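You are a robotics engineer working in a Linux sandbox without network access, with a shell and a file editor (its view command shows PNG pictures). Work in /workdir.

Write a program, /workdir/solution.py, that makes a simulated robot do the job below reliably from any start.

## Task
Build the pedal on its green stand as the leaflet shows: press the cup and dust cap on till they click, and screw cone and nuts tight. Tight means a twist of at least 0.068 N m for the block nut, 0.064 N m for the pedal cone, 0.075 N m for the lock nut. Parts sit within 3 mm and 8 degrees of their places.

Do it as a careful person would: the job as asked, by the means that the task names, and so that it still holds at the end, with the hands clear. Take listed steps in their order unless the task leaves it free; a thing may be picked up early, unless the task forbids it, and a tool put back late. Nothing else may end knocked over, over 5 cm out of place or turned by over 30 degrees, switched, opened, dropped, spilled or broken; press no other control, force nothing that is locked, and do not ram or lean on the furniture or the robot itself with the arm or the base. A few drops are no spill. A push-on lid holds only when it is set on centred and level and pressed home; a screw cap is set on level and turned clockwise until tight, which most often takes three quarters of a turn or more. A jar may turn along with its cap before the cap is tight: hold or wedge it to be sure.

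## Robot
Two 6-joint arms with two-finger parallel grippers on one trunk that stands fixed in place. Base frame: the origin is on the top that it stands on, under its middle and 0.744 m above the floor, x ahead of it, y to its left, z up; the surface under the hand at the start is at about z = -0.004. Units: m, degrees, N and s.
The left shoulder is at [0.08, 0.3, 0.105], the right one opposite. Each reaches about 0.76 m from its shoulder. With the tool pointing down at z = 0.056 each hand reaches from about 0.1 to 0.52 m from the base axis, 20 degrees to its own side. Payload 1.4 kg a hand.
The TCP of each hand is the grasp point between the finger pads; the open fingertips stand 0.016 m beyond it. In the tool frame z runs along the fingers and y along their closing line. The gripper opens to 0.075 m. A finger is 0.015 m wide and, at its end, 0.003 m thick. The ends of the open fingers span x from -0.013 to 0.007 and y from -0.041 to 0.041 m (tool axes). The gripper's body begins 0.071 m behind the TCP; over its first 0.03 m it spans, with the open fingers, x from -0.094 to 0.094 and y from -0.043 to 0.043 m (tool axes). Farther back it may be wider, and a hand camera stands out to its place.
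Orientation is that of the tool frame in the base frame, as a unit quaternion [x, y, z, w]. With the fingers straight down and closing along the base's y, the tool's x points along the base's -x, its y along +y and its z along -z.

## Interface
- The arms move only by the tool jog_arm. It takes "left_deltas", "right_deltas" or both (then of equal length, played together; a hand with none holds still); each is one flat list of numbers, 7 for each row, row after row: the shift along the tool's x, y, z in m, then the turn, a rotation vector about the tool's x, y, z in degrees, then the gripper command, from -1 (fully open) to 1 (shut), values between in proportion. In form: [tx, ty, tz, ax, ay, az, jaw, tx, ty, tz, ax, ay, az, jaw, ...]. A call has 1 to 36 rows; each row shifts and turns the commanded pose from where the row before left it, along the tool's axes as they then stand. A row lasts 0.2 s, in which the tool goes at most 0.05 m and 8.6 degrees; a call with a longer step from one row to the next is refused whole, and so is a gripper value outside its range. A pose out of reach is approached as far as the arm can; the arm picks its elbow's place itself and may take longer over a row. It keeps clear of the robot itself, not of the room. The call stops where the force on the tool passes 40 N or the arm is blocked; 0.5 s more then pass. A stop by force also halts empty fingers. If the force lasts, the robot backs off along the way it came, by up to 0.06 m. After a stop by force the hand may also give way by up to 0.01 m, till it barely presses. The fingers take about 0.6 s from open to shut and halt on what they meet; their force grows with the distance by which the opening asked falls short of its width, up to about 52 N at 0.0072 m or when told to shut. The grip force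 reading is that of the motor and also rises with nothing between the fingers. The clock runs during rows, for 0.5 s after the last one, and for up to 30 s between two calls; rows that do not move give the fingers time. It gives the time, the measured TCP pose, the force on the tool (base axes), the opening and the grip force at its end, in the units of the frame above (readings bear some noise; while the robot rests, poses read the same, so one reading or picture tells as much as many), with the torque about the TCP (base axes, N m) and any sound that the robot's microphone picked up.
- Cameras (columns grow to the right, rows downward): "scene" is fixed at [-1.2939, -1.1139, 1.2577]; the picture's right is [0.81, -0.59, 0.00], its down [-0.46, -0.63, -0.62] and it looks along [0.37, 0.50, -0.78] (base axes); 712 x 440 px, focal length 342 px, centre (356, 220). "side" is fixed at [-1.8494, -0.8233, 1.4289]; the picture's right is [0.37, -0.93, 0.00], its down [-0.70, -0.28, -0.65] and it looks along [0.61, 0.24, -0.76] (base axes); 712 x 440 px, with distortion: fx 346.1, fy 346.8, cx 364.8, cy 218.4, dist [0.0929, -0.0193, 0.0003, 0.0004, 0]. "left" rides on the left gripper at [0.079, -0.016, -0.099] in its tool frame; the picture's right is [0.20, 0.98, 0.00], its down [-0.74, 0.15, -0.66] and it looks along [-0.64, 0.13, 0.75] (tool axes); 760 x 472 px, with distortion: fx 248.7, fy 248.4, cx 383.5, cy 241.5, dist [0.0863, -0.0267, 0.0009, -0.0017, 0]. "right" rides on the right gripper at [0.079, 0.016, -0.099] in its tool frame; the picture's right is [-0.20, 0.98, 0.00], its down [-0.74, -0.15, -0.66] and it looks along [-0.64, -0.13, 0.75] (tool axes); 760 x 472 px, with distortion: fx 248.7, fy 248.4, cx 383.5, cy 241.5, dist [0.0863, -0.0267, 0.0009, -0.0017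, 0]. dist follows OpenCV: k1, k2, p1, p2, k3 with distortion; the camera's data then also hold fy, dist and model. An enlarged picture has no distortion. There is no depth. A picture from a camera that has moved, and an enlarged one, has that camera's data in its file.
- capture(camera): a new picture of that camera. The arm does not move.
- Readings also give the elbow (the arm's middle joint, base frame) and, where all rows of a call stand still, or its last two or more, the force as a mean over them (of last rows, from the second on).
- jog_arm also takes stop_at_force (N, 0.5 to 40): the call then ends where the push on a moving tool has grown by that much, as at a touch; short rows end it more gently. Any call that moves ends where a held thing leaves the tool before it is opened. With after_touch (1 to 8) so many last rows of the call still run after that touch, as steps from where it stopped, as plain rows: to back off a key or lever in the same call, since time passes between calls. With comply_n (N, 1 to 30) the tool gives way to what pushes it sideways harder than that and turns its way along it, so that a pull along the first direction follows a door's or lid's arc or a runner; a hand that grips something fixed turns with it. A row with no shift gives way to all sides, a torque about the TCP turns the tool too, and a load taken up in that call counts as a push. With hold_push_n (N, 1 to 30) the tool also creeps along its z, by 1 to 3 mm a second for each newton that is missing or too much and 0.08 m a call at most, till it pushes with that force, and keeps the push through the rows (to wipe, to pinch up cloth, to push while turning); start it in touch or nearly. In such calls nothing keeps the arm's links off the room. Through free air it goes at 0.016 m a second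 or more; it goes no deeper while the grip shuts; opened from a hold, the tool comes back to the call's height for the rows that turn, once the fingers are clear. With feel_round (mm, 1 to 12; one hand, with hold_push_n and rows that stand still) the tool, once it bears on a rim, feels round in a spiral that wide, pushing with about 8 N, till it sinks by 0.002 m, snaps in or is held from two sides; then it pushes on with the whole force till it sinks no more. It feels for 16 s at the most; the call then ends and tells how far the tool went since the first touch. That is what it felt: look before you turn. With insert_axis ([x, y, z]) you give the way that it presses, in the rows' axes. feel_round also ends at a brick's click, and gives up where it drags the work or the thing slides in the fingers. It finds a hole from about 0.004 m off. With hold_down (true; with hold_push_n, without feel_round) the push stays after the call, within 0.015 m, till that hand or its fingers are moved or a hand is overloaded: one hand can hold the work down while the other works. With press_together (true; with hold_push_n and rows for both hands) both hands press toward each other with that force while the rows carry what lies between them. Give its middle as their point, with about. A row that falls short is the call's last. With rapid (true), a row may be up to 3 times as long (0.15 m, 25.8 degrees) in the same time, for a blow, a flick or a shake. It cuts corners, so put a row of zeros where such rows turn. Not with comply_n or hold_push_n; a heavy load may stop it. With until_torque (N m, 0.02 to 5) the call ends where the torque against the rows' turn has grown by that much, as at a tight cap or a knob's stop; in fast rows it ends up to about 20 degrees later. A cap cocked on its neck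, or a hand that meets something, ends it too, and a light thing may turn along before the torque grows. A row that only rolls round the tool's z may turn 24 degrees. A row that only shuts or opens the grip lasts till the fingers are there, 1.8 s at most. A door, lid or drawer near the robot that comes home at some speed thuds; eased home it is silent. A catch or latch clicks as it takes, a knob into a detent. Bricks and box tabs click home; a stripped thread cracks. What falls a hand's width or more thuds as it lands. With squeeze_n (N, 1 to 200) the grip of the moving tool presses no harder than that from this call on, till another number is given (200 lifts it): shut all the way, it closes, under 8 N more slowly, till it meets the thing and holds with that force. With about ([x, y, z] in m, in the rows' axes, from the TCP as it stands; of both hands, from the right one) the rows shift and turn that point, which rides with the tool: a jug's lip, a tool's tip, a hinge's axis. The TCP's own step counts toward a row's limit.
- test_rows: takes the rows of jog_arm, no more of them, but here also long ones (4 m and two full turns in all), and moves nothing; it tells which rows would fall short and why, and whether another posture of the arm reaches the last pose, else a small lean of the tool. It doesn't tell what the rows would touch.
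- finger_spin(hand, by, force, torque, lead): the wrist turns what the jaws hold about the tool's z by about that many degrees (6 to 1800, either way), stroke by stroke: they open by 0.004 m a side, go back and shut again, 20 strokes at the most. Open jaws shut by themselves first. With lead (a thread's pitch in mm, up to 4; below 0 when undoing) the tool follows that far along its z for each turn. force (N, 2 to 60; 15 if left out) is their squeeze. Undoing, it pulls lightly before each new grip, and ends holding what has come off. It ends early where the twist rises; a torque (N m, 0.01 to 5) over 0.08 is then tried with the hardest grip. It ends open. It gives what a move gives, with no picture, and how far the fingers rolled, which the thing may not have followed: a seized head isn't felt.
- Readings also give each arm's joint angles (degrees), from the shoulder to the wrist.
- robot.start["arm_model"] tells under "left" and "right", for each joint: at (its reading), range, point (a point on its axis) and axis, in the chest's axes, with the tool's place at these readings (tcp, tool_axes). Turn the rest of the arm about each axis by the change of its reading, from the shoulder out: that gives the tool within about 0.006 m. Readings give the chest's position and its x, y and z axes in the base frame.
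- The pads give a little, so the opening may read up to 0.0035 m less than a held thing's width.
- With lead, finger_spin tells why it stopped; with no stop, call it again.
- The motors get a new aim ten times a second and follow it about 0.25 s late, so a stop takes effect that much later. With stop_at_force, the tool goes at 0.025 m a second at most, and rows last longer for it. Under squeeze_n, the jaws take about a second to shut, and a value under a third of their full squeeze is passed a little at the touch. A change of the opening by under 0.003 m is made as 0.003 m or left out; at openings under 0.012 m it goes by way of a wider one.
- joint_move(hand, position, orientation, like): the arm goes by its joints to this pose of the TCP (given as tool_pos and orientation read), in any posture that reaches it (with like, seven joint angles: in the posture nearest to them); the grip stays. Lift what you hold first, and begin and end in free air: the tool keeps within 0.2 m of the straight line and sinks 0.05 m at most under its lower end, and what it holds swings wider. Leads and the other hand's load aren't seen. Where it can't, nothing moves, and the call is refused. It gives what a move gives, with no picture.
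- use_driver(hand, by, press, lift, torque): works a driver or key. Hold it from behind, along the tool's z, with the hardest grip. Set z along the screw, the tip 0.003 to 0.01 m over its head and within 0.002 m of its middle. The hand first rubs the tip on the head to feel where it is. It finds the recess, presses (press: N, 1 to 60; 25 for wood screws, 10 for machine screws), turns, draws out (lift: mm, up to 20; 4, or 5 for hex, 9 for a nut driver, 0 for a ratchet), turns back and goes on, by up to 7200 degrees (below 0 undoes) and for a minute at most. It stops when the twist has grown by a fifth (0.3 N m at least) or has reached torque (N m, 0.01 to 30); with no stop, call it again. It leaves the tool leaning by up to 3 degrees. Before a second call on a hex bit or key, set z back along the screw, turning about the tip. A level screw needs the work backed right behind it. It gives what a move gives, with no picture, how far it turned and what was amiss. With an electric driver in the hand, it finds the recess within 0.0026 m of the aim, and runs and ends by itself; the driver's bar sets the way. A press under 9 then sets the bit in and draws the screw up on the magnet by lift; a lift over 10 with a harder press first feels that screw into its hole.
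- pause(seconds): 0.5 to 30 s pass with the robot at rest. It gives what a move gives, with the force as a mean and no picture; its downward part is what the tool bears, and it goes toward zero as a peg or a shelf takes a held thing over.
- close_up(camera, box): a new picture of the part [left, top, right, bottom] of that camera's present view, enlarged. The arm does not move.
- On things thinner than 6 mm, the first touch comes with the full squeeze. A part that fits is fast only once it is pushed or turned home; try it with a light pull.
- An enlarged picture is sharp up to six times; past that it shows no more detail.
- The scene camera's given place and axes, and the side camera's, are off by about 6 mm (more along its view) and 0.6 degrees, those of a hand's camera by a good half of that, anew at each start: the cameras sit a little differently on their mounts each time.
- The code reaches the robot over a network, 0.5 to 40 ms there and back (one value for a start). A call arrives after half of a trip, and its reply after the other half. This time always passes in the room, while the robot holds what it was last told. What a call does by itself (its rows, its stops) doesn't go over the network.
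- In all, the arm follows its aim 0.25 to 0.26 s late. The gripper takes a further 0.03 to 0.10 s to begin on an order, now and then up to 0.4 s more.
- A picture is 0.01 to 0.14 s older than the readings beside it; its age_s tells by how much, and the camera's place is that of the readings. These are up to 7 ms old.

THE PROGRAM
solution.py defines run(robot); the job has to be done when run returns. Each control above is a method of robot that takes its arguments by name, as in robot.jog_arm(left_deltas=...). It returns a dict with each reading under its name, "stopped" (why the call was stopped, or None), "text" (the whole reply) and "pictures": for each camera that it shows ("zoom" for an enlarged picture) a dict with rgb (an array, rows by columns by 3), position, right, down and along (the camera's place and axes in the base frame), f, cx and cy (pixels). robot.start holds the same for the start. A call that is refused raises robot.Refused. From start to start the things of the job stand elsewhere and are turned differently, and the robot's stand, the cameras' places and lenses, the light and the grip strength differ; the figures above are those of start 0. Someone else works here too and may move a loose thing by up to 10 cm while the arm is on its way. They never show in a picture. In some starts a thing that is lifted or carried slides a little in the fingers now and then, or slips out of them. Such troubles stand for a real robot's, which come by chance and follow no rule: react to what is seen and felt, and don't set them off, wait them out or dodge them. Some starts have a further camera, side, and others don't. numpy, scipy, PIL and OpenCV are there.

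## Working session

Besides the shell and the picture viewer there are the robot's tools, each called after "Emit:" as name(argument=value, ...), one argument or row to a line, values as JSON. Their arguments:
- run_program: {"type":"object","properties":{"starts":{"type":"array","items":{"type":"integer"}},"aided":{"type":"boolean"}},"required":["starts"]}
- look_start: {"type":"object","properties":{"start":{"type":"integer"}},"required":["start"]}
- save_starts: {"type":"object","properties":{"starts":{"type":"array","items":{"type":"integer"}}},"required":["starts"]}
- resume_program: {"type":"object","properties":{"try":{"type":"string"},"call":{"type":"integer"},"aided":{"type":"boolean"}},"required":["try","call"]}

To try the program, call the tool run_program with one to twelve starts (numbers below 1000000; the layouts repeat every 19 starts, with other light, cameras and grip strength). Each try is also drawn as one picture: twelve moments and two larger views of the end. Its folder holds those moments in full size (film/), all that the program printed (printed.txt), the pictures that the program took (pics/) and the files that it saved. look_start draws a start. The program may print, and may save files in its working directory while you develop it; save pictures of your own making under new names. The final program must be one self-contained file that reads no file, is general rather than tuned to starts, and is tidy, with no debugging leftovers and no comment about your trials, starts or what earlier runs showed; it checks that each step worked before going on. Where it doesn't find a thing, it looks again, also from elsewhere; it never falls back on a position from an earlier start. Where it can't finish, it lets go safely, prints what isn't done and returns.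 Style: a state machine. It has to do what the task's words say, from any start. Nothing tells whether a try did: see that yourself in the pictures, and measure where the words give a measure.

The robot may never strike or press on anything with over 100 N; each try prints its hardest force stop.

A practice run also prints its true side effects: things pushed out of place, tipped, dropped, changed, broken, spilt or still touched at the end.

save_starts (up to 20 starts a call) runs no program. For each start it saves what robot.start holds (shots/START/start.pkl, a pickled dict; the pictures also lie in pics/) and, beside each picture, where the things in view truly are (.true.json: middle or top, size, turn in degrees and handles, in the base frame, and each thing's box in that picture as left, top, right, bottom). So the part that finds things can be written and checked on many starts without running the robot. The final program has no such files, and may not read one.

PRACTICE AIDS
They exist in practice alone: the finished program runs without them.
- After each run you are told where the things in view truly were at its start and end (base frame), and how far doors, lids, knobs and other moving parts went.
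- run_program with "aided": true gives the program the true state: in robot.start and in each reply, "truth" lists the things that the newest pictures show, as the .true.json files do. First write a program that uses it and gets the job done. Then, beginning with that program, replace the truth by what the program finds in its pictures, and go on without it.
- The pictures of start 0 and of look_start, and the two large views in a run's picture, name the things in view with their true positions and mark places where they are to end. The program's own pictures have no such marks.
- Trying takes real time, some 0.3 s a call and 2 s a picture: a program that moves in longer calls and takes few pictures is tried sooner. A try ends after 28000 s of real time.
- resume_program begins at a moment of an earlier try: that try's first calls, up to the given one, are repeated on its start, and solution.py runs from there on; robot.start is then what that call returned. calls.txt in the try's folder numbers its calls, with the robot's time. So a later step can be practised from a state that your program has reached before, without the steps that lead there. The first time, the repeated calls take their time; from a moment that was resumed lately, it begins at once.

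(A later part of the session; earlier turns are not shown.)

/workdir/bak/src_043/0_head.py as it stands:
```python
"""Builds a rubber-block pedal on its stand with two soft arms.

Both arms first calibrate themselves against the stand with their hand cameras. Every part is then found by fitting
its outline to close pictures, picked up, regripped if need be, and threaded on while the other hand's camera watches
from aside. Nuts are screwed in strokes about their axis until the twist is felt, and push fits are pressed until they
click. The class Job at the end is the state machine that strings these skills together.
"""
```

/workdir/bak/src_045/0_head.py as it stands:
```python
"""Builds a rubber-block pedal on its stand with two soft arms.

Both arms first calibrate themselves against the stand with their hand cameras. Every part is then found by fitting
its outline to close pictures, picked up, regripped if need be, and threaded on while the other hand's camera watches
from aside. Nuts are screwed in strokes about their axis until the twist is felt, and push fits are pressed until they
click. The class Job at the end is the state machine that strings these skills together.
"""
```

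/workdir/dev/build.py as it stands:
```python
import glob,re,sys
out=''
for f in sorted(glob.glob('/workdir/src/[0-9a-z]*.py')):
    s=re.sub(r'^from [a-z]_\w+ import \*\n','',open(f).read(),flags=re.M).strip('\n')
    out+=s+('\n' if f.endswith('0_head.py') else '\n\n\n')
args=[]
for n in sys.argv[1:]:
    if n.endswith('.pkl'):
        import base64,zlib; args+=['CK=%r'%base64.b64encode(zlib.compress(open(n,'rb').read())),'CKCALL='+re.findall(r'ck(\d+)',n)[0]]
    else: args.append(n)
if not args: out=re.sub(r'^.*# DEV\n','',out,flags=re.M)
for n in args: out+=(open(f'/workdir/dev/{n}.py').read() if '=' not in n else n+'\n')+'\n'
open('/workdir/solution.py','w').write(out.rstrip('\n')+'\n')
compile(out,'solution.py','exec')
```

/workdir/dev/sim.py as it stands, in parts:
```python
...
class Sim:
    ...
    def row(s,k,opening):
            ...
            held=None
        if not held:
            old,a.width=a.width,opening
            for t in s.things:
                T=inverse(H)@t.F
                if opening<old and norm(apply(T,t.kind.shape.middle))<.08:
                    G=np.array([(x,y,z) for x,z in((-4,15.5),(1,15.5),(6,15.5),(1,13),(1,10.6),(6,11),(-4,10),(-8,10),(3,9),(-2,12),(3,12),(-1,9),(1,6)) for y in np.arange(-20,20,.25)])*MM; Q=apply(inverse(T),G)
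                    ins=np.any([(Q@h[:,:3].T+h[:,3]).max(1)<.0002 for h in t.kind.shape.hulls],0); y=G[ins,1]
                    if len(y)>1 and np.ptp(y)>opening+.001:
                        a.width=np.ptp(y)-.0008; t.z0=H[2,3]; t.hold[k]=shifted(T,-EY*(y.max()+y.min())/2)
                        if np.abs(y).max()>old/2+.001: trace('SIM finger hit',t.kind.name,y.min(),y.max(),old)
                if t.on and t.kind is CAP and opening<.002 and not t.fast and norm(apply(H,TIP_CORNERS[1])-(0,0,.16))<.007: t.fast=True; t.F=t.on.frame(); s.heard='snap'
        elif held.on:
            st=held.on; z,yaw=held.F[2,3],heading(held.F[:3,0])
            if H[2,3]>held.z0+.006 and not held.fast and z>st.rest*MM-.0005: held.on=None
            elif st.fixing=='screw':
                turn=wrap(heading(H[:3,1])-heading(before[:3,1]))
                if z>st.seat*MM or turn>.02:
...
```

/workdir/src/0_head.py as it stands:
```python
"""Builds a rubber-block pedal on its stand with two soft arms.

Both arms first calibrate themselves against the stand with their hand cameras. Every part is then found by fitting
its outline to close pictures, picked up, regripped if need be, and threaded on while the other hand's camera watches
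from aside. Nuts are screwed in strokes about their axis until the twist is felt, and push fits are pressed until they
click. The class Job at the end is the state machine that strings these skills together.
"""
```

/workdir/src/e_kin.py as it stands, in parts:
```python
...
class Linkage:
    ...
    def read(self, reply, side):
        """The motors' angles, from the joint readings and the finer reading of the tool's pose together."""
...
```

```bash
cd /workdir/dev; export PYTHONPATH=.:$PYTHONPATH; tail -3 /tmp/s209.txt | cut -c1-600; pkill -f sim.py
python3 - <<'E'
s=open('sim.py').read()
s=s.replace("""if len(y)>1 and np.ptp(y)>opening+.001:
""","""if len(y)>1 and np.ptp(y)>a.width+.001:
                        for u in s.things: u.hold.pop(k,None)
""")
open('sim.py','w').write(s)
E
(ASKEW=1 OMP_NUM_THREADS=1 python3 sim.py 262 1 0 > /tmp/s262.txt 2>&1 &); (ASKEW=1 OMP_NUM_THREADS=1 python3 sim.py 265 1 0 > /tmp/s265.txt 2>&1 &); sleep 270; cd ..; for n in 262 265; do grep "SIM\|==\|SETBACK\|Traceback" runs/sim$n/log.txt | tail -14; done
```

```text
[815 1043s 205w 203c p240] == FIX block nut
[853 1091s 212w 209c p248] == STRAIGHTEN block nut
[862 1110s 214w 211c p250] == NEXT_STEP block nut
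[862 1110s 214w 211c p250] == DECIDE cup
[862 1110s 214w 211c p250] == PICK cup
[898 1144s 231w 228c p258] == PUT_ON cup
[898 1144s 231w 228c p258] == REGRIP cup
[921 1169s 246w 243c p266] == PUT_ON cup
[953 1203s 254w 251c p278] == CHECK cup
[955 1203s 255w 252c p280] == FIX cup
[987 1240s 260w 257c p286] == NEXT_STEP cup
[987 1240s 260w 257c p286] == DECIDE ball cage
[987 1240s 260w 257c p286] == PICK ball cage
[1004 1258s 267w 264c p291] == PUT_ON ball cage
[976 1259s 216w 212c p279] == PUT_ON cup
[1005 1279s 224w 220c p293] == CHECK cup
[1007 1279s 225w 221c p295] == FIX cup
[1038 1309s 230w 226c p301] == NEXT_STEP cup
[1038 1309s 230w 226c p301] == DECIDE ball cage
[1038 1309s 230w 226c p301] == PICK ball cage
[1075 1343s 237w 233c p308] == PUT_ON ball cage
[1102 1360s 248w 244c p323] == CHECK ball cage
[1108 1368s 249w 245c p324] == NEXT_STEP ball cage
[1108 1368s 249w 245c p324] == DECIDE cone
[1108 1368s 249w 245c p324] == PICK cone
[1130 1390s 253w 249c p330] == PUT_ON cone
[1157 1409s 261w 257c p344] == CHECK cone
[1159 1409s 263w 258c p346] == FIX cone
```

```bash
cd /workdir; for n in 262 265; do a=$(grep -n "== STRAIGHTEN" runs/sim$n/log.txt | sed -n 2p | cut -d: -f1); b=$(grep -n "== DECIDE cup" runs/sim$n/log.txt | head -1| cut -d: -f1); sed -n "$a,${b}p" runs/sim$n/log.txt | grep "==\|shut\|turn\|55\.[0-9]*\] lean\|SETB" | cut -c1-110; done; grep -n "def sits_well" -A14 src/k_skill.py; grep -n "def look_down" -A22 src/k_skill.py
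```

```text
[751 946s 193w 191c p225] == STRAIGHTEN block nut
  at [-26.     0.    55.43] lean [ 0.03 -0.04] yaw -1.1 in hand [-26.     0.    55.43] [ 0. -0.  1.]
  at [26.    0.   55.51] lean [-0.04  0.  ] yaw -15.1 in hand [26.    0.   55.51] [-0.  0.  1.]
  turning left lean 21.0 148.422241429088 125.00000000000001
  shut 23 0.0099 52.0 
  turned 148 0.0099 52.0 0.06765215143434639
  at [25.98  0.01 55.96] lean [-0.28 -0.  ] yaw -12.2 in hand [25.98  0.01 55.96] [-0.01 -0.    1.  ]
  shut 165 0.0232 35 
  turned 180 0.0232 35 0.12822307978486533
[806 1027s 204w 202c p238] == STRAIGHTEN block nut
  at [-26.     0.02  55.38] lean [-0.03 -0.05] yaw -1.5 in hand [-26.     0.02  55.38] [-0. -0.  1.]
  at [25.95 -0.03 55.93] lean [-0.04 -0.04] yaw -1.3 in hand [25.95 -0.03 55.93] [-0. -0.  1.]
[815 1043s 205w 203c p240] == FIX block nut
  turning left lean 21.0 148.41622127201217 130.0
  shut 148 0.0097 42.0 
  turned 127 0.0097 42.0 0.08763828193874287
  turned 105 0.0097 42.0 0.07650864496359545
  turned 83 0.0097 42.0 0.11341226319562306
  turned 62 0.0097 42.0 0.07821689202016285
  turned 40 0.0097 42.0 0.06391517189048246
  turned 18 0.0097 42.0 0.32978861014109934
  shut 148 0.0092 42.0 
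  turned 127 0.0092 42.0 0.3298388839668448
[853 1091s 212w 209c p248] == STRAIGHTEN block nut
  at [-26.01   0.01  55.33] lean [ 0.07 -0.06] yaw -1.0 in hand [-26.01   0.01  55.33] [ 0. -0.  1.]
  at [25.98 -0.03 55.85] lean [-0.03  0.  ] yaw -1.2 in hand [25.98 -0.03 55.85] [-0.  0.  1.]
[862 1110s 214w 211c p250] == NEXT_STEP block nut
[862 1110s 214w 211c p250] == DECIDE cup
[803 1040s 187w 184c p239] == STRAIGHTEN block nut
  turning right lean 45.0 173.053175072643 99.99999999999999
  shut 73 0.0097 52.0 
  turned 173 0.0097 52.0 0.10774760077063217
  shut 73 0.0099 52.0 
  turned 173 0.0099 52.0 0.12915434156764005
  at [26.    0.01 55.43] lean [0.02 0.03] yaw 164.6 in hand [26.    0.01 55.43] [0. 0. 1.]
  at [26.    0.   55.39] lean [0.03 0.02] yaw 165.0 in hand [26.    0.   55.39] [0. 0. 1.]
  at [26.    0.01 55.36] lean [-0.    0.02] yaw 165.2 in hand [26.    0.01 55.36] [-0.  0.  1.]
  shut -15 0.0232 35 
  turned 0 0.0232 35 0.1245094411346735
[857 1117s 197w 194c p252] == STRAIGHTEN block nut
  at [26.01  0.01 55.39] lean [-0.01  0.06] yaw 179.6 in hand [26.01  0.01 55.39] [-0.  0.  1.]
  at [-26.    -0.01  55.45] lean [0.02 0.06] yaw 90.3 in hand [-26.    -0.01  55.45] [0. 0. 1.]
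[866 1129s 199w 195c p254] == FIX block nut
  turning right lean 45.0 173.0692598279407 99.99999999999999
  shut 134 0.0094 42.0 
  turned 114 0.0094 42.0 0.10143487173133084
  turned 94 0.0094 42.0 0.0792554814760319
  turned 73 0.0094 42.0 0.0909240037541824
  shut 132 0.0097 42.0 
  turned 112 0.0097 42.0 0.11579678377380828
  turned 93 0.0097 42.0 0.10829417439725258
  turned 73 0.0097 42.0 0.09589497607089964
  shut 135 0.0094 42.0 
  turned 114 0.0094 42.0 0.0846363875055841
  turned 94 0.0094 42.0 0.10062442233731901
  turned 73 0.0094 42.0 0.12908884595890474
  shut 133 0.0094 42.0 
  turned 113 0.0094 42.0 0.3161376564726119
  shut 173 0.0094 42.0 
  turned 153 0.0094 42.0 0.33275353898058285
[933 1210s 208w 205c p269] == STRAIGHTEN block nut
  at [25.98 -0.   55.45] lean [-0.03  0.  ] yaw 179.7 in hand [25.98 -0.   55.45] [-0.  0.  1.]
  at [-25.99   0.    55.47] lean [ 0.02 -0.03] yaw 90.3 in hand [-25.99   0.    55.47] [ 0. -0.  1.]
[941 1225s 210w 206c p271] == NEXT_STEP block nut
[941 1225s 210w 206c p271] == DECIDE cup
288:    def sits_well(self, part):
289-        askew = part.kind.keyed and abs(wrap(heading(part.frame[:3, 0]), np.pi / 2)) > 5.5 * DEG
290-        return part.frame[2, 3] < (part.step.rest + 2.5) * MM and not askew
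263:    def look_down(self, part):
264-        """Brings a camera to where it looks steeply down on a part, from a side chosen by chance. Gives its arm."""
265-        def cost(offsets, _):
266-            too_steep = unit(offsets)[:, 2] > np.cos(16 * DEG)  # to tell the part's height
267-            return np.linalg.norm(offsets - best, axis=1) + 0.1 * too_steep
268-
269-        points = part.frame[:3, 3] + np.array([(15, 0, 0), (-15, 0, 0), (0, 15, 0), (0, -15, 0), (0, 0, 25)]) * MM
270-        best = 0.15 * EZ + 0.07 * level(self.cell.random.uniform(0, 2 * np.pi))
271-        for arm in sorted(self.cell.arms, key=lambda arm: norm(arm.foot)):
272-            self.cell.park(arm.twin)
273-            arm.set_opening(arm.WIDEST)
274-            if self.cell.go_to_any(arm, self.cell.viewpoints(arm, points, cost, self.cell.furniture)):
275-                return arm
276-        raise Setback(f"no camera gets a view of the {part.kind.name}")
277-
278-    def locate_built(self, part):
279-        """Measures a part that has been let go of on the pedal, and tells whether it is there."""
280-        rest, released = part.step.rest * MM, part.frame[2, 3]
281-        heights = np.arange(rest, released + 2 * MM, 3 * MM) if released > rest else [released]
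282-        trace("  released")  # DEV
283-        if part.kind is not CAGE and self.find_on_pedal(part, heights, self.cell.arms):
284-            return True
285-        return any(self.find_on_pedal(part, tried, [self.look_down(part)])
```

```bash
cd /workdir; sleep 75; tail -2 /tmp/s262.txt /tmp/s265.txt | cut -c1-520; python3 dev/build.py; wc -l solution.py; awk 'length>120' solution.py | wc -l; grep -n "trace\|DEV\|watch(\|open(\|pickle\|truth" solution.py | head; python3 -c "
import importlib.util,sys
spec=importlib.util.spec_from_file_location('solution','/workdir/solution.py'); m=sys.modules['solution']=importlib.util.module_from_spec(spec); spec.loader.exec_module(m); print(m.run)"; cp solution.py bak/solution_047.py; cp -r src bak/src_047; diff bak/solution_045.py solution.py
```

```text
2975 solution.py
0
677:    def trace(self, points, tangents):
728:        pixels, normals = self.trace(points[keep], tangents[keep])
779:                pixels, normals = view.trace(points, own_tangents @ frame[:3, :3].T)
<function run at 0x7f9a3afb7c40>
563,564c563,564
<          Step(NUT, -26, (148,), 143, 138, (-240, -70, 6), "screw", Band(10, SIX_FLATS, -1, None), 139.4, 0.068),
<          Step(NUT, 26, (148,), 143, 138, (-240, -20, 6), "screw", Band(10, SIX_FLATS, -1, None), 139.4, 0.068),
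---
>          Step(NUT, -26, (148,), 143, 138, (-240, -70, 6), "screw", Band(10, SIX_FLATS, 0.6, None), 139.4, 0.068),
>          Step(NUT, 26, (148,), 143, 138, (-240, -20, 6), "screw", Band(10, SIX_FLATS, 0.6, None), 139.4, 0.068),
2055c2055,2056
<         for arm, lean in itertools.product(self.cell.arms, np.array([12, 20, 28, 36, 45]) * DEG):
---
>         leans = [12, 20, 28, 36, 45] + ([] if part.step.fixing == "press" else [54, 62])
>         for arm, lean in itertools.product(self.cell.arms, np.array(leans) * DEG):
2377a2379
>     FIRM_GRIPS = 0.42, 0.52  # the least and the most squeeze on a nut that is nearly tight, times its width
2463,2464c2465,2466
<     def screw(self, part):
<         """Runs a nut down, and tightens it until the twist has twice exceeded the idle one by more than is asked."""
---
>     def straddle(self, part):
>         """Brings open fingers to a nut and tries their swing. Gives the descent, and the swing's ends as azimuths."""
2468c2470
<         arm, step, high, low = descent.arm, part.step, descent.yaw + span / 2, descent.yaw - span / 2
---
>         arm, high, low = descent.arm, descent.yaw + span / 2, descent.yaw - span / 2
2473a2476,2481
>         return descent, high, low
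> 
>     def screw(self, part):
>         """Runs a nut down, and tightens it until the twist has twice exceeded the idle one by more than is asked."""
>         descent, high, low = self.straddle(part)
>         arm, step, span = descent.arm, part.step, high - low
2486c2494
<             squeeze = np.interp(stalls * span / DEG, (400, 900), (0.42, 0.52)) / descent.grip.width if near else 12
---
>             squeeze = np.interp(stalls * span / DEG, (400, 900), self.FIRM_GRIPS) / descent.grip.width if near else 12
2495a2504,2513
>     def slacken(self, part):
>         """Turns a tight nut back by a third of a turn or more."""
>         descent, high, low = self.straddle(part)
>         for _ in np.arange(0, 120 * DEG, high - low):
>             self.swing(descent, part, high, low, 1 * MM)
>             self.look_at(descent.arm, part)
>             self.stroke(descent, part, (low, high), self.FIRM_GRIPS[1] / descent.grip.width, push=self.STEADYING)
>         self.swing(descent, part, high, descent.yaw, 1 * MM)
>         descent.arm.back_out()
> 
2766a2785
>     MOST_SQUARINGS = 4
2776c2795
<         self.calibrated = False
---
>         self.calibrated = self.crooked = self.slackened = False
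2885a2905
>         self.slackened = False
2888a2909,2914
>     def crooked_block(self, nut):
>         """The tread block under a nut, if it shows askew."""
>         block = next(part for part in self.cell.parts if part.kind is BLOCK and part.step.x == nut.step.x)
>         seen = any(self.fixer.look_at(self.handler.look_down(nut), block) for _ in range(3))
>         return block if seen and not self.handler.sits_well(block) else None
> 
2890,2894c2916,2921
<         """Makes sure that the fingers have not brushed the tread block under a nut askew."""
<         block = next(part for part in self.cell.parts if part.kind is BLOCK and part.step.x == self.step.x)
<         seen = any(self.fixer.look_at(self.handler.look_down(self.part), block) for _ in range(3))
<         if not seen or self.handler.sits_well(block):
<             return State.NEXT_STEP
---
>         """Squares any tread block that has crept round while a nut was turned. Two tight nuts would clamp it."""
>         nuts = [part for part in self.cell.parts if part.kind is NUT and part.step]
>         block = next(filter(None, map(self.crooked_block, nuts)), None)
>         self.crooked = block is not None
>         if not self.crooked or self.reseatings >= self.MOST_SQUARINGS:
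>             return State.FIX if self.slackened else State.NEXT_STEP
2896,2898c2923,2926
<         if self.reseatings > 4:
<             print("Not done: a tread block is not square to the pedal.")
<             return State.NEXT_STEP
---
>         if len(nuts) > 1:
>             self.slackened = True
>             self.fixer.slacken(self.part)
>             self.cell.follow_stand()
2899a2928
>         self.cell.follow_stand()
2940c2969,2970
<         print("Not done: " + ", ".join(step.kind.name for step in self.steps) if self.steps else "The pedal is built.")
---
>         left = ["squaring a tread block"] * self.crooked + [step.kind.name for step in self.steps]
>         print("Not done: " + ", ".join(left) if left else "The pedal is built.")
tail: option used in invalid context -- 2
```

```bash
cd /workdir; sleep 45; for n in 262 265; do tail -n 2 /tmp/s$n.txt | cut -c1-520; grep -c SETBACK runs/sim$n/log.txt; grep "==" runs/sim$n/log.txt | tail -n 1; done; pkill -f sim.py; cmp solution.py bak/solution_047.py && echo same
```

```text
The pedal is built.
clock 2021.200000000241 wall 384.76495718955994 [('barrel', np.float64(55.5), -20, False), ('tread block', np.float64(55.5), 179, False), ('tread block', np.float64(55.5), -1, False), ('end plate', np.float64(135.5), 0, False), ('block nut', np.float64(138.0), -64, np.True_), ('block nut', np.float64(138.0), -61, np.True_), ('cup', np.float64(132.0), 0, True), ('ball cage', np.float64(141.0), 31, False), ('cone', np.float64(144.7), 91, np.True_), ('washer', np.float64(154.6), 29, False), ('lock nut', np.float64(156
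0
[1596 2010s 384w 378c p452] == FINISH 
The pedal is built.
clock 2118.300000000204 wall 363.0852904319763 [('barrel', np.float64(55.5), -3, False), ('tread block', np.float64(55.5), -180, False), ('tread block', np.float64(55.5), 0, False), ('end plate', np.float64(135.5), 0, False), ('block nut', np.float64(138.0), -37, np.True_), ('block nut', np.float64(138.0), -29, np.True_), ('cup', np.float64(132.0), 0, True), ('ball cage', np.float64(141.0), 13, False), ('cone', np.float64(144.7), 15, np.True_), ('washer', np.float64(154.6), 1, False), ('lock nut', np.float64(156.5)
0
[1695 2109s 363w 357c p478] == FINISH 
same
```

Emit:
run_program(
  starts=[274,276,277,278,280,281,282,285,286,287,288,289],
  aided=false,
)

```text
start 274: the program ran to its end; ended at 3089 s after 2262 calls; force stops 0; side effects: none; picture: runs/048_start274/film.png
truly, at the start (base frame, m): chrome barrel middle [0.393, 0.09, 0.043], turned -123.0 degrees; tread block middle [0.391, 0.172, 0.043], turned -111.0 degrees; tread block middle [0.426, 0.319, 0.002], turned 131.0 degrees; end plate middle [0.332, 0.171, 0.013], turned -123.0 degrees; ball cage middle [0.238, -0.15, 0.013], turned -123.0 degrees; block nut middle [0.402, 0.233, 0.012], turned -123.0 degrees; block nut middle [0.359, 0.26, 0.012], turned -123.0 degrees; pedal cup middle [0.271, -0.099, 0.013], turned -123.0 degrees; pedal cone middle [0.206, -0.2, 0.012], turned -123.0 degrees; dust cap middle [0.167, -0.264, 0.004], turned -62.0 degrees; green work shorts middle [0.59, 0.441, 0.024], its own corners (two of the hem, then the upper outer ends) [[0.623, 0.473, -0.008], [0.509, 0.536, -0.008], [0.454, 0.447, -0.004], [0.564, 0.346, -0.007]], the middle of its top edge [0.515, 0.464,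 -0.008], 18% lying open; pedal stand middle [0.288, 0.02, 0.085], turned -123.0 degrees; rubber-block footpedal board middle [0.288, 0.02, 0.003], turned -123.0 degrees; leaflet middle [0.525, -0.071, 0.123], turned -123.0 degrees
truly, at the end (base frame, m): chrome barrel middle [0.288, 0.02, 0.098], turned -148.0 degrees; tread block middle [0.302, 0.042, 0.098], turned 146.0 degrees; tread block middle [0.274, -0.002, 0.098], turned 57.0 degrees; end plate middle [0.288, 0.02, 0.14], turned -123.0 degrees; block nut middle [0.302, 0.042, 0.144], turned 147.0 degrees; block nut middle [0.274, -0.002, 0.144], turned 141.0 degrees; pedal cup middle [0.288, 0.02, 0.143], turned -111.0 degrees; dust cap middle [0.288, 0.02, 0.158], turned 164.0 degrees; pedal stand middle [0.288, 0.02, 0.085], turned -123.0 degrees; rubber-block footpedal board middle [0.289, 0.02, 0.003], turned -123.0 degrees; leaflet middle [0.525, -0.071, 0.123], turned -123.0 degrees
The barrel is in place.
The tread block is in place.
The tread block is in place.
The end plate is in place.
The block nut is in place.
The block nut is in place.
The cup is in place.
The ball cage is in place.
The cone is in place.
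The washer is in place.
The lock nut is in place.
The dust cap is in place.
The pedal is built.

start 276: the program ran to its end; ended at 3170 s after 2250 calls; force stops 0; side effects: none; picture: runs/048_start276/film.png
truly, at the start (base frame, m): chrome barrel middle [0.45, 0.164, 0.043], turned -123.0 degrees; tread block middle [0.369, 0.296, 0.043], turned 173.0 degrees; tread block middle [0.55, 0.216, 0.043], turned -1.0 degrees; end plate middle [0.389, 0.245, 0.013], turned -123.0 degrees; ball cage middle [0.296, -0.076, 0.013], turned -123.0 degrees; block nut middle [0.459, 0.307, 0.013], turned -123.0 degrees; block nut middle [0.417, 0.334, 0.013], turned -123.0 degrees; pedal cup middle [0.314, -0.006, 0.01], turned 6.0 degrees; pedal cone middle [0.263, -0.126, 0.013], turned -123.0 degrees; dust cap middle [0.218, -0.112, 0.016], turned -56.0 degrees; pedal stand middle [0.346, 0.094, 0.086], turned -123.0 degrees; rubber-block footpedal board middle [0.346, 0.094, 0.004], turned -123.0 degrees; leaflet middle [0.529, -0.1, 0.124], turned -124.0 degrees; green work shorts middle [0.648, 0.514, 0.025], its own corners (two of the hem, then the upper outer ends) [[0.681, 0.547, -0.007], [0.568, 0.609, -0.007], [0.511, 0.521, -0.003], [0.622, 0.419, -0.007]], the middle of its top edge [0.573, 0.538, -0.007], 18% lying open
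truly, at the end (base frame, m): chrome barrel middle [0.346, 0.094, 0.099], turned -139.0 degrees; tread block middle [0.332, 0.072, 0.099], turned 146.0 degrees; tread block middle [0.36, 0.115, 0.099], turned 56.0 degrees; end plate middle [0.346, 0.094, 0.14], turned 56.0 degrees; block nut middle [0.332, 0.072, 0.145], turned 34.0 degrees; block nut middle [0.361, 0.116, 0.145], turned 67.0 degrees; pedal cup middle [0.346, 0.094, 0.143], turned 55.0 degrees; dust cap middle [0.346, 0.094, 0.158], turned -27.0 degrees; pedal stand middle [0.346, 0.094, 0.086], turned -123.0 degrees; rubber-block footpedal board middle [0.346, 0.094, 0.004], turned -123.0 degrees; leaflet middle [0.529, -0.1, 0.124], turned -124.0 degrees
The barrel is in place.
PUT_ON: the tread block has slid in the fingers
The tread block is in place.
The tread block is in place.
The end plate is in place.
The block nut is in place.
The block nut is in place.
The cup is in place.
The ball cage is in place.
The cone is in place.
The washer is in place.
The lock nut is in place.
The dust cap is in place.
The pedal is built.

start 277: the program ran to its end; ended at 3288 s after 2257 calls; force stops 0; side effects: none; picture: runs/048_start277/film.png
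truly, at the start (base frame, m): chrome barrel middle [0.48, 0.168, 0.052], turned -140.0 degrees; tread block middle [0.318, 0.2, 0.052], turned -75.0 degrees; tread block middle [0.614, 0.316, 0.04], turned 111.0 degrees; end plate middle [0.445, 0.263, 0.022], turned -140.0 degrees; block nut middle [0.529, 0.303, 0.021], turned -140.0 degrees; block nut middle [0.497, 0.341, 0.021], turned -140.0 degrees; pedal cup middle [0.38, 0.027, 0.019], turned 136.0 degrees; dust cap middle [0.195, -0.166, 0.013], turned 0.0 degrees; pedal stand middle [0.36, 0.132, 0.094], turned -140.0 degrees; rubber-block footpedal board middle [0.36, 0.132, 0.013], turned -140.0 degrees; leaflet middle [0.512, -0.118, 0.133], turned -138.0 degrees; green work shorts middle [0.769, 0.447, 0.033], its own corners (two of the hem, then the upper outer ends) [[0.811, 0.469, 0.001], [0.72, 0.561, 0.001], [0.641, 0.493, 0.006], [0.718, 0.364, 0.002]], the middle of its top edge [0.705, 0.491, 0.001], 18% lying open; sprung saddle board middle [0.347, 0.147, -0.274], turned -140.0 degrees
truly, at the end (base frame, m): chrome barrel middle [0.364, 0.132, 0.108], turned -139.0 degrees; tread block middle [0.383, 0.148, 0.108], turned -49.0 degrees; tread block middle [0.344, 0.114, 0.108], turned 129.0 degrees; end plate middle [0.363, 0.132, 0.149], turned -140.0 degrees; block nut middle [0.344, 0.115, 0.154], turned 122.0 degrees; block nut middle [0.384, 0.148, 0.154], turned -72.0 degrees; pedal cup middle [0.364, 0.132, 0.152], turned 115.0 degrees; dust cap middle [0.364, 0.132, 0.167], turned -110.0 degrees; pedal stand middle [0.364, 0.132, 0.094], turned -140.0 degrees; rubber-block footpedal board middle [0.36, 0.131, 0.013], turned -140.0 degrees; leaflet middle [0.512, -0.118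, 0.133], turned -138.0 degrees
The barrel is in place.
The tread block is in place.
The tread block is in place.
The end plate is in place.
FIX: the left arm was stopped: stopped in row 1 (left hand): the held thing left the tool; the commanded pose is now the measured one
The block nut is in place.
The block nut is in place.
The cup is in place.
The ball cage is in place.
The cone is in place.
The washer is in place.
The lock nut is in place.
The dust cap is in place.
The pedal is built.

start 278: the program ran to its end; ended at 5848 s after 2466 calls; force stops 0; side effects: none; picture: runs/048_start278/film.png
truly, at the start (base frame, m): chrome barrel middle [0.587, -0.122, 0.046], turned 177.0 degrees; tread block middle [0.641, 0.025, 0.046], turned -36.0 degrees; tread block middle [0.808, 0.02, 0.034], turned 60.0 degrees; end plate middle [0.628, -0.029, 0.016], turned 177.0 degrees; ball cage middle [0.302, -0.105, 0.016], turned 177.0 degrees; copper washer middle [0.368, -0.019, 0.016], turned 177.0 degrees; block nut middle [0.716, -0.059, 0.016], turned 177.0 degrees; block nut middle [0.719, -0.01, 0.016], turned 177.0 degrees; pedal cup middle [0.418, -0.171, 0.013], turned -9.0 degrees; dust cap middle [0.169, 0.012, 0.007], turned 89.0 degrees; leaflet middle [0.464, -0.373, 0.127], turned 176.0 degrees; pedal stand middle [0.475, -0.065, 0.089], turned 177.0 degrees; rubber-block footpedal board middle [0.475, -0.065, 0.007], turned 177.0 degrees
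truly, at the end (base frame, m): chrome barrel middle [0.475, -0.065, 0.102], turned -179.0 degrees; tread block middle [0.641, 0.025, 0.046], turned -36.0 degrees; tread block middle [0.808, 0.02, 0.034], turned 60.0 degrees; end plate middle [0.628, -0.029, 0.016], turned 177.0 degrees; ball cage middle [0.302, -0.105, 0.016], turned 177.0 degrees; copper washer middle [0.368, -0.019, 0.016], turned 177.0 degrees; block nut middle [0.716, -0.059, 0.016], turned 177.0 degrees; block nut middle [0.719, -0.01, 0.016], turned 177.0 degrees; pedal cup middle [0.418, -0.171, 0.013], turned -9.0 degrees; pedal cone middle [0.243, -0.102, 0.016], turned 177.0 degrees; lock nut middle [0.308, -0.015, 0.015], turned 177.0 degrees; dust cap middle [0.169, 0.012, 0.007], turned 89.0 degrees; leaflet middle [0.464, -0.373, 0.127], turned 176.0 degrees; pedal stand middle [0.475, -0.065, 0.089], turned 177.0 degrees; rubber-block footpedal board middle [0.475, -0.065, 0.007], turned 177.0 degrees
PICK: the right arm was stopped: stopped in row 10 (right hand): the held thing left the tool; the commanded pose is now the measured one
The barrel is in place.
FIND: the tread block is nowhere to be seen
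FIND: the left arm has fallen short
FIND: the tread block is nowhere to be seen
Not done: tread block, tread block, end plate, block nut, block nut, cup, ball cage, cone, washer, lock nut, dust cap

start 280: the program ran to its end; ended at 3584 s after 2408 calls; force stops 0; side effects: none; picture: runs/048_start280/film.png
truly, at the start (base frame, m): chrome barrel middle [0.479, 0.146, 0.049], turned -143.0 degrees; tread block middle [0.269, 0.153, 0.049], turned 163.0 degrees; tread block middle [0.633, 0.121, 0.01], turned 30.0 degrees; end plate middle [0.45, 0.243, 0.019], turned -143.0 degrees; block nut middle [0.537, 0.277, 0.018], turned -143.0 degrees; block nut middle [0.507, 0.317, 0.018], turned -143.0 degrees; pedal stand middle [0.357, 0.117, 0.091], turned -143.0 degrees; rubber-block footpedal board middle [0.357, 0.117, 0.01], turned -143.0 degrees; leaflet middle [0.519, -0.096, 0.129], turned -141.0 degrees; green work shorts middle [0.785, 0.406, 0.03], its own corners (two of the hem, then the upper outer ends) [[0.828, 0.425, -0.002], [0.743, 0.523, -0.002], [0.66, 0.46, 0.002], [0.729, 0.326, -0.001]], the middle of its top edge [0.724, 0.454, -0.002], 18% lying open; sprung saddle board middle [0.345, 0.133, -0.277], turned -143.0 degrees
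truly, at the end (base frame, m): chrome barrel middle [0.357, 0.117, 0.105], turned -144.0 degrees; tread block middle [0.378, 0.132, 0.105], turned 123.0 degrees; tread block middle [0.336, 0.101, 0.105], turned 127.0 degrees; end plate middle [0.357, 0.117, 0.146], turned -145.0 degrees; block nut middle [0.336, 0.101, 0.151], turned 115.0 degrees; block nut middle [0.378, 0.132, 0.151], turned 66.0 degrees; pedal cup middle [0.357, 0.117, 0.149], turned 51.0 degrees; dust cap middle [0.357, 0.117, 0.164], turned 99.0 degrees; pedal stand middle [0.357, 0.117, 0.091], turned -144.0 degrees; rubber-block footpedal board middle [0.357, 0.117, 0.01], turned -143.0 degrees; leaflet middle [0.519, -0.096, 0.129], turned -141.0 degrees
The barrel is in place.
The tread block is in place.
PICK: no arm can take the tread block
The tread block is in place.
The end plate is in place.
The block nut is in place.
The block nut is in place.
The cup is in place.
The ball cage is in place.
The cone is in place.
The washer is in place.
The lock nut is in place.
The dust cap is in place.
The pedal is built.

start 281: the program ran to its end; ended at 3307 s after 2284 calls; force stops 0; side effects: none; picture: runs/048_start281/film.png
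truly, at the start (base frame, m): chrome barrel middle [0.415, 0.18, 0.047], turned -125.0 degrees; tread block middle [0.454, 0.154, 0.047], turned 72.0 degrees; tread block middle [0.333, 0.37, 0.035], turned 73.0 degrees; end plate middle [0.357, 0.263, 0.017], turned -125.0 degrees; block nut middle [0.43, 0.323, 0.016], turned -125.0 degrees; block nut middle [0.389, 0.351, 0.016], turned -125.0 degrees; pedal cup middle [0.427, 0.042, 0.002], turned 40.0 degrees; dust cap middle [0.262, -0.205, 0.008], turned 68.0 degrees; pedal stand middle [0.308, 0.115, 0.089], turned -125.0 degrees; rubber-block footpedal board middle [0.308, 0.115, 0.008], turned -125.0 degrees; leaflet middle [0.507, -0.062, 0.127], turned -129.0 degrees; green work shorts middle [0.626, 0.522, 0.028], its own corners (two of the hem, then the upper outer ends) [[0.661, 0.553, -0.004], [0.55, 0.621, -0.004], [0.49, 0.535, 0.0], [0.597, 0.429, -0.003]], the middle of its top edge [0.552, 0.549, -0.004], 18% lying open; saddle top middle [0.311, 0.119, -0.206], turned -125.0 degrees
truly, at the end (base frame, m): chrome barrel middle [0.308, 0.115, 0.103], turned -149.0 degrees; tread block middle [0.323, 0.136, 0.103], turned 55.0 degrees; tread block middle [0.293, 0.093, 0.103], turned 53.0 degrees; end plate middle [0.308, 0.115, 0.144], turned -126.0 degrees; copper washer middle [0.309, 0.115, 0.162], turned -102.0 degrees; block nut middle [0.293, 0.094, 0.149], turned 70.0 degrees; block nut middle [0.323, 0.136, 0.149], turned -78.0 degrees; pedal cup middle [0.308, 0.115, 0.147], turned 9.0 degrees; lock nut middle [0.308, 0.115, 0.167], turned -65.0 degrees; dust cap middle [0.308, 0.115, 0.162], turned 70.0 degrees; pedal stand middle [0.308, 0.115, 0.089], turned -125.0 degrees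; rubber-block footpedal board middle [0.308, 0.115, 0.008], turned -125.0 degrees; leaflet middle [0.507, -0.062, 0.127], turned -129.0 degrees
The barrel is in place.
The tread block is in place.
The tread block is in place.
The end plate is in place.
FIX: the left arm was stopped: stopped in row 2 (left hand): the held thing left the tool; the commanded pose is now the measured one
The block nut is in place.
The block nut is in place.
PICK: the cup is not where it was
The cup is in place.
The ball cage is in place.
The cone is in place.
The washer is in place.
The lock nut is in place.
The dust cap is in place.
The pedal is built.

start 282: the program ran to its end; ended at 3303 s after 2558 calls; force stops 0; side effects: none; picture: runs/048_start282/film.png
truly, at the start (base frame, m): chrome barrel middle [0.439, 0.12, 0.046], turned -101.0 degrees; tread block middle [0.285, -0.039, 0.046], turned 110.0 degrees; tread block middle [0.413, 0.324, 0.034], turned -66.0 degrees; end plate middle [0.353, 0.173, 0.016], turned -101.0 degrees; ball cage middle [0.384, -0.159, 0.016], turned -101.0 degrees; block nut middle [0.395, 0.256, 0.015], turned -101.0 degrees; block nut middle [0.345, 0.266, 0.015], turned -101.0 degrees; pedal cup middle [0.438, -0.03, 0.013], turned 139.0 degrees; pedal cone middle [0.372, -0.218, 0.016], turned -101.0 degrees; dust cap middle [0.253, -0.273, 0.007], turned 123.0 degrees; leaflet middle [0.596, -0.128, 0.127], turned -94.0 degrees; green work shorts middle [0.493, 0.519, 0.027], its own corners (two of the hem, then the upper outer ends) [[0.512, 0.561, -0.005], [0.383, 0.578, -0.005], [0.364, 0.475, 0.0], [0.504, 0.421, -0.004]], the middle of its top edge [0.415, 0.513, -0.005], 18% lying open; pedal stand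 middle [0.368, 0.017, 0.088], turned -101.0 degrees; rubber-block footpedal board middle [0.368, 0.017, 0.007], turned -101.0 degrees
truly, at the end (base frame, m): chrome barrel middle [0.365, 0.023, 0.102], turned -102.0 degrees; tread block middle [0.374, 0.047, 0.102], turned 159.0 degrees; tread block middle [0.356, -0.002, 0.102], turned 165.0 degrees; end plate middle [0.365, 0.023, 0.143], turned -109.0 degrees; ball cage middle [0.365, 0.023, 0.149], turned -94.0 degrees; copper washer middle [0.365, 0.023, 0.161], turned -75.0 degrees; block nut middle [0.374, 0.047, 0.148], turned 158.0 degrees; block nut middle [0.356, -0.001, 0.148], turned 77.0 degrees; pedal cup middle [0.365, 0.023, 0.146], turned 156.0 degrees; pedal cone middle [0.365, 0.023, 0.156], turned -50.0 degrees; dust cap middle [0.365, 0.023, 0.161], turned 111.0 degrees; pedal stand middle [0.365, 0.023, 0.088], turned -110.0 degrees; rubber-block footpedal board middle [0.369, 0.016, 0.007], turned -101.0 degrees; leaflet middle [0.596, -0.128, 0.127], turned -94.0 degrees
The barrel is in place.
The tread block is in place.
The tread block is in place.
The end plate is in place.
The block nut is in place.
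FIX: the block nut does not show on the pedal
The block nut is in place.
The cup is in place.
The ball cage is in place.
The cone is in place.
The washer is in place.
The lock nut is in place.
The dust cap is in place.
The pedal is built.

start 285: the program ran to its end; ended at 3352 s after 2341 calls; force stops 0; side effects: none; picture: runs/048_start285/film.png
truly, at the start (base frame, m): chrome barrel middle [0.477, 0.16, 0.051], turned -131.0 degrees; tread block middle [0.503, 0.237, 0.051], turned -54.0 degrees; tread block middle [0.622, 0.206, 0.039], turned -144.0 degrees; end plate middle [0.429, 0.249, 0.022], turned -131.0 degrees; block nut middle [0.507, 0.3, 0.021], turned -131.0 degrees; block nut middle [0.469, 0.333, 0.021], turned -131.0 degrees; pedal cup middle [0.409, 0.052, 0.018], turned -1.0 degrees; pedal cone middle [0.25, -0.1, 0.021], turned -131.0 degrees; dust cap middle [0.212, -0.184, 0.012], turned -3.0 degrees; pedal stand middle [0.364, 0.106, 0.094], turned -131.0 degrees; rubber-block footpedal board middle [0.364, 0.106, 0.012], turned -131.0 degrees; leaflet middle [0.523, -0.122, 0.132], turned -129.0 degrees; green work shorts middle [0.723, 0.478, 0.033], its own corners (two of the hem, then the upper outer ends) [[0.761, 0.506, 0.001], [0.657, 0.584, 0.001], [0.589, 0.505, 0.005], [0.684, 0.388, 0.002]], the middle of its top edge [0.653, 0.513, 0.001], 18% lying open; sprung saddle board middle [0.349, 0.119, -0.275], turned -131.0 degrees
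truly, at the end (base frame, m): chrome barrel middle [0.365, 0.106, 0.107], turned -152.0 degrees; tread block middle [0.381, 0.126, 0.107], turned -41.0 degrees; tread block middle [0.347, 0.087, 0.107], turned -131.0 degrees; end plate middle [0.364, 0.107, 0.149], turned -132.0 degrees; ball cage middle [0.365, 0.106, 0.154], turned -112.0 degrees; block nut middle [0.382, 0.126, 0.153], turned -69.0 degrees; block nut middle [0.347, 0.087, 0.153], turned 108.0 degrees; pedal cup middle [0.364, 0.107, 0.152], turned 16.0 degrees; pedal cone middle [0.364, 0.107, 0.161], turned -118.0 degrees; dust cap middle [0.364, 0.107, 0.167], turned -30.0 degrees; pedal stand middle [0.364, 0.107, 0.094], turned -132.0 degrees; rubber-block footpedal board middle [0.364, 0.106, 0.012], turned -131.0 degrees; leaflet middle [0.523, -0.122, 0.132], turned -129.0 degrees
The barrel is in place.
The tread block is in place.
PICK: no arm can take the tread block
The tread block is in place.
The end plate is in place.
The block nut is in place.
The block nut is in place.
The cup is in place.
The ball cage is in place.
The cone is in place.
The washer is in place.
The lock nut is in place.
The dust cap is in place.
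The pedal is built.

start 286: the program ran to its end; ended at 3015 s after 2191 calls; force stops 0; side effects: none; picture: runs/048_start286/film.png
truly, at the start (base frame, m): chrome barrel middle [0.378, 0.21, 0.043], turned -87.0 degrees; tread block middle [0.25, 0.024, 0.043], turned -172.0 degrees; tread block middle [0.24, 0.406, 0.031], turned -109.0 degrees; end plate middle [0.282, 0.24, 0.013], turned -87.0 degrees; ball cage middle [0.393, -0.075, 0.013], turned -87.0 degrees; block nut middle [0.302, 0.331, 0.012], turned -87.0 degrees; pedal cup middle [0.437, 0.084, 0.009], turned 33.0 degrees; pedal cone middle [0.396, -0.135, 0.012], turned -87.0 degrees; dust cap middle [0.334, -0.238, 0.004], turned 87.0 degrees; pedal stand middle [0.334, 0.093, 0.085], turned -87.0 degrees; rubber-block footpedal board middle [0.334, 0.093, 0.003], turned -87.0 degrees; leaflet middle [0.596, 0.111, 0.123], turned -80.0 degrees; green work shorts middle [0.334, 0.61, 0.024], its own corners (two of the hem, then the upper outer ends) [[0.342, 0.655, -0.008], [0.213, 0.64, -0.008], [0.219, 0.536, -0.004], [0.369, 0.518, -0.007]], the middle of its top edge [0.26, 0.585, -0.008], 18% lying open
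truly, at the end (base frame, m): chrome barrel middle [0.334, 0.093, 0.098], turned -89.0 degrees; tread block middle [0.332, 0.118, 0.098], turned -176.0 degrees; tread block middle [0.335, 0.066, 0.098], turned 94.0 degrees; end plate middle [0.334, 0.092, 0.14], turned -87.0 degrees; block nut middle [0.333, 0.118, 0.144], turned 139.0 degrees; block nut middle [0.335, 0.066, 0.144], turned 58.0 degrees; pedal cup middle [0.334, 0.092, 0.143], turned 62.0 degrees; dust cap middle [0.334, 0.092, 0.158], turned 114.0 degrees; pedal stand middle [0.334, 0.092, 0.085], turned -88.0 degrees; rubber-block footpedal board middle [0.334, 0.092, 0.003], turned -87.0 degrees; leaflet middle [0.596, 0.111, 0.123], turned -80.0 degrees
The barrel is in place.
The tread block is in place.
The tread block is in place.
The end plate is in place.
The block nut is in place.
The block nut is in place.
The cup is in place.
The ball cage is in place.
The cone is in place.
The washer is in place.
The lock nut is in place.
The dust cap is in place.
The pedal is built.

start 287: the program ran to its end; ended at 2968 s after 2079 calls; force stops 0; side effects: none; picture: runs/048_start287/film.png
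truly, at the start (base frame, m): chrome barrel middle [0.444, 0.179, 0.044], turned -129.0 degrees; tread block middle [0.271, 0.16, 0.044], turned 14.0 degrees; tread block middle [0.548, 0.23, 0.044], turned 169.0 degrees; end plate middle [0.392, 0.265, 0.014], turned -129.0 degrees; ball cage middle [0.267, -0.044, 0.014], turned -129.0 degrees; block nut middle [0.467, 0.32, 0.013], turned -129.0 degrees; block nut middle [0.428, 0.351, 0.013], turned -129.0 degrees; pedal cup middle [0.34, 0.012, 0.011], turned -109.0 degrees; pedal stand middle [0.333, 0.12, 0.086], turned -129.0 degrees; rubber-block footpedal board middle [0.333, 0.12, 0.005], turned -129.0 degrees; leaflet middle [0.54, -0.08, 0.124], turned -125.0 degrees; green work shorts middle [0.675, 0.508, 0.025], its own corners (two of the hem, then the upper outer ends) [[0.712, 0.537, -0.007], [0.605, 0.61, -0.007], [0.54, 0.528, -0.003], [0.64, 0.416, -0.006]], the middle of its top edge [0.603, 0.539, -0.007], 18% lying open; sprung saddle board middle [0.318, 0.132, -0.282], turned -129.0 degrees
truly, at the end (base frame, m): chrome barrel middle [0.333, 0.12, 0.1], turned -150.0 degrees; tread block middle [0.349, 0.141, 0.1], turned 50.0 degrees; tread block middle [0.317, 0.1, 0.1], turned 141.0 degrees; end plate middle [0.333, 0.12, 0.141], turned -129.0 degrees; block nut middle [0.317, 0.1, 0.146], turned 136.0 degrees; block nut middle [0.349, 0.141, 0.146], turned -52.0 degrees; pedal cup middle [0.333, 0.12, 0.144], turned -104.0 degrees; dust cap middle [0.333, 0.12, 0.159], turned 171.0 degrees; pedal stand middle [0.333, 0.12, 0.086], turned -128.0 degrees; rubber-block footpedal board middle [0.333, 0.12, 0.005], turned -129.0 degrees; leaflet middle [0.54, -0.08, 0.124], turned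 -125.0 degrees
The barrel is in place.
The tread block is in place.
The tread block is in place.
The end plate is in place.
The block nut is in place.
The block nut is in place.
The cup is in place.
The ball cage is in place.
The cone is in place.
The washer is in place.
The lock nut is in place.
The dust cap is in place.
The pedal is built.

start 288: the program ran to its end; ended at 3535 s after 2682 calls; force stops 0; side effects: none; picture: runs/048_start288/film.png
truly, at the start (base frame, m): chrome barrel middle [0.38, 0.237, 0.043], turned -84.0 degrees; tread block middle [0.397, 0.283, 0.043], turned -32.0 degrees; tread block middle [0.239, 0.413, 0.031], turned 178.0 degrees; end plate middle [0.282, 0.262, 0.014], turned -84.0 degrees; ball cage middle [0.409, -0.046, 0.013], turned -84.0 degrees; block nut middle [0.297, 0.355, 0.013], turned -84.0 degrees; pedal cup middle [0.435, 0.062, 0.01], turned 106.0 degrees; pedal cone middle [0.415, -0.106, 0.013], turned -84.0 degrees; dust cap middle [0.529, -0.087, 0.004], turned 173.0 degrees; pedal stand middle [0.342, 0.118, 0.086], turned -84.0 degrees; rubber-block footpedal board middle [0.342, 0.118, 0.004], turned -84.0 degrees; leaflet middle [0.632, 0.047, 0.124], turned -87.0 degrees; green work shorts middle [0.315, 0.634, 0.025], its own corners (two of the hem, then the upper outer ends) [[0.32, 0.68, -0.007], [0.192, 0.658, -0.007], [0.204, 0.555, -0.003], [0.354, 0.544, -0.006]], the middle of its top edge [0.242, 0.606, -0.007], 18% lying open
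truly, at the end (base frame, m): chrome barrel middle [0.342, 0.117, 0.099], turned -77.0 degrees; tread block middle [0.339, 0.143, 0.099], turned -83.0 degrees; tread block middle [0.344, 0.091, 0.099], turned 5.0 degrees; end plate middle [0.342, 0.118, 0.141], turned -84.0 degrees; ball cage middle [0.342, 0.117, 0.146], turned -92.0 degrees; copper washer middle [0.342, 0.117, 0.159], turned -58.0 degrees; block nut middle [0.34, 0.143, 0.145], turned 128.0 degrees; block nut middle [0.345, 0.091, 0.145], turned 65.0 degrees; pedal cup middle [0.342, 0.117, 0.144], turned 156.0 degrees; pedal cone middle [0.342, 0.117, 0.153], turned -57.0 degrees; dust cap middle [0.342, 0.117, 0.159], turned 65.0 degrees; pedal stand middle [0.342, 0.117, 0.086], turned -85.0 degrees; rubber-block footpedal board middle [0.342, 0.117, 0.004], turned -84.0 degrees
The barrel is in place.
PUT_ON: the tread block does not go on
PUT_ON: the tread block does not go on
PUT_ON: the tread block does not slide down
PUT_ON: the left arm has fallen short
The tread block is in place.
The tread block is in place.
The end plate is in place.
The block nut is in place.
The block nut is in place.
The cup is in place.
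The ball cage is in place.
The cone is in place.
The washer is in place.
The lock nut is in place.
PICK: no arm can take the dust cap
The dust cap is in place.
The pedal is built.

start 289: the program ran to its end; ended at 2837 s after 2078 calls; force stops 0; side effects: none; picture: runs/048_start289/film.png
truly, at the start (base frame, m): chrome barrel middle [0.353, 0.174, 0.043], turned -98.0 degrees; tread block middle [0.186, 0.045, 0.043], turned -156.0 degrees; tread block middle [0.378, 0.329, 0.043], turned 38.0 degrees; end plate middle [0.264, 0.222, 0.013], turned -98.0 degrees; block nut middle [0.302, 0.307, 0.013], turned -98.0 degrees; pedal cup middle [0.369, -0.04, 0.01], turned -167.0 degrees; dust cap middle [0.235, -0.227, 0.004], turned 177.0 degrees; leaflet middle [0.574, 0.111, 0.124], turned -104.0 degrees; pedal stand middle [0.287, 0.067, 0.086], turned -98.0 degrees; rubber-block footpedal board middle [0.287, 0.067, 0.004], turned -98.0 degrees; green work shorts middle [0.386, 0.574, 0.025], its own corners (two of the hem, then the upper outer ends) [[0.403, 0.618, -0.007], [0.274, 0.628, -0.007], [0.26, 0.524, -0.003], [0.403, 0.478, -0.007]], the middle of its top edge [0.309, 0.565, -0.007], 18% lying open
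truly, at the end (base frame, m): chrome barrel middle [0.288, 0.068, 0.099], turned -94.0 degrees; tread block middle [0.284, 0.042, 0.099], turned 172.0 degrees; tread block middle [0.291, 0.093, 0.099], turned -98.0 degrees; end plate middle [0.287, 0.067, 0.14], turned -99.0 degrees; copper washer middle [0.287, 0.068, 0.159], turned -86.0 degrees; block nut middle [0.292, 0.093, 0.145], turned 97.0 degrees; block nut middle [0.284, 0.042, 0.145], turned 83.0 degrees; pedal cup middle [0.288, 0.067, 0.143], turned 155.0 degrees; lock nut middle [0.288, 0.067, 0.163], turned -69.0 degrees; dust cap middle [0.288, 0.067, 0.158], turned -153.0 degrees; pedal stand middle [0.288, 0.067, 0.086], turned -99.0 degrees; rubber-block footpedal board middle [0.288, 0.067, 0.004], turned -98.0 degrees; leaflet middle [0.574, 0.111, 0.124], turned -104.0 degrees
The barrel is in place.
The tread block is in place.
The tread block is in place.
The end plate is in place.
The block nut is in place.
The block nut is in place.
The cup is in place.
The ball cage is in place.
The cone is in place.
The washer is in place.
The lock nut is in place.
The dust cap is in place.
The pedal is built.
```

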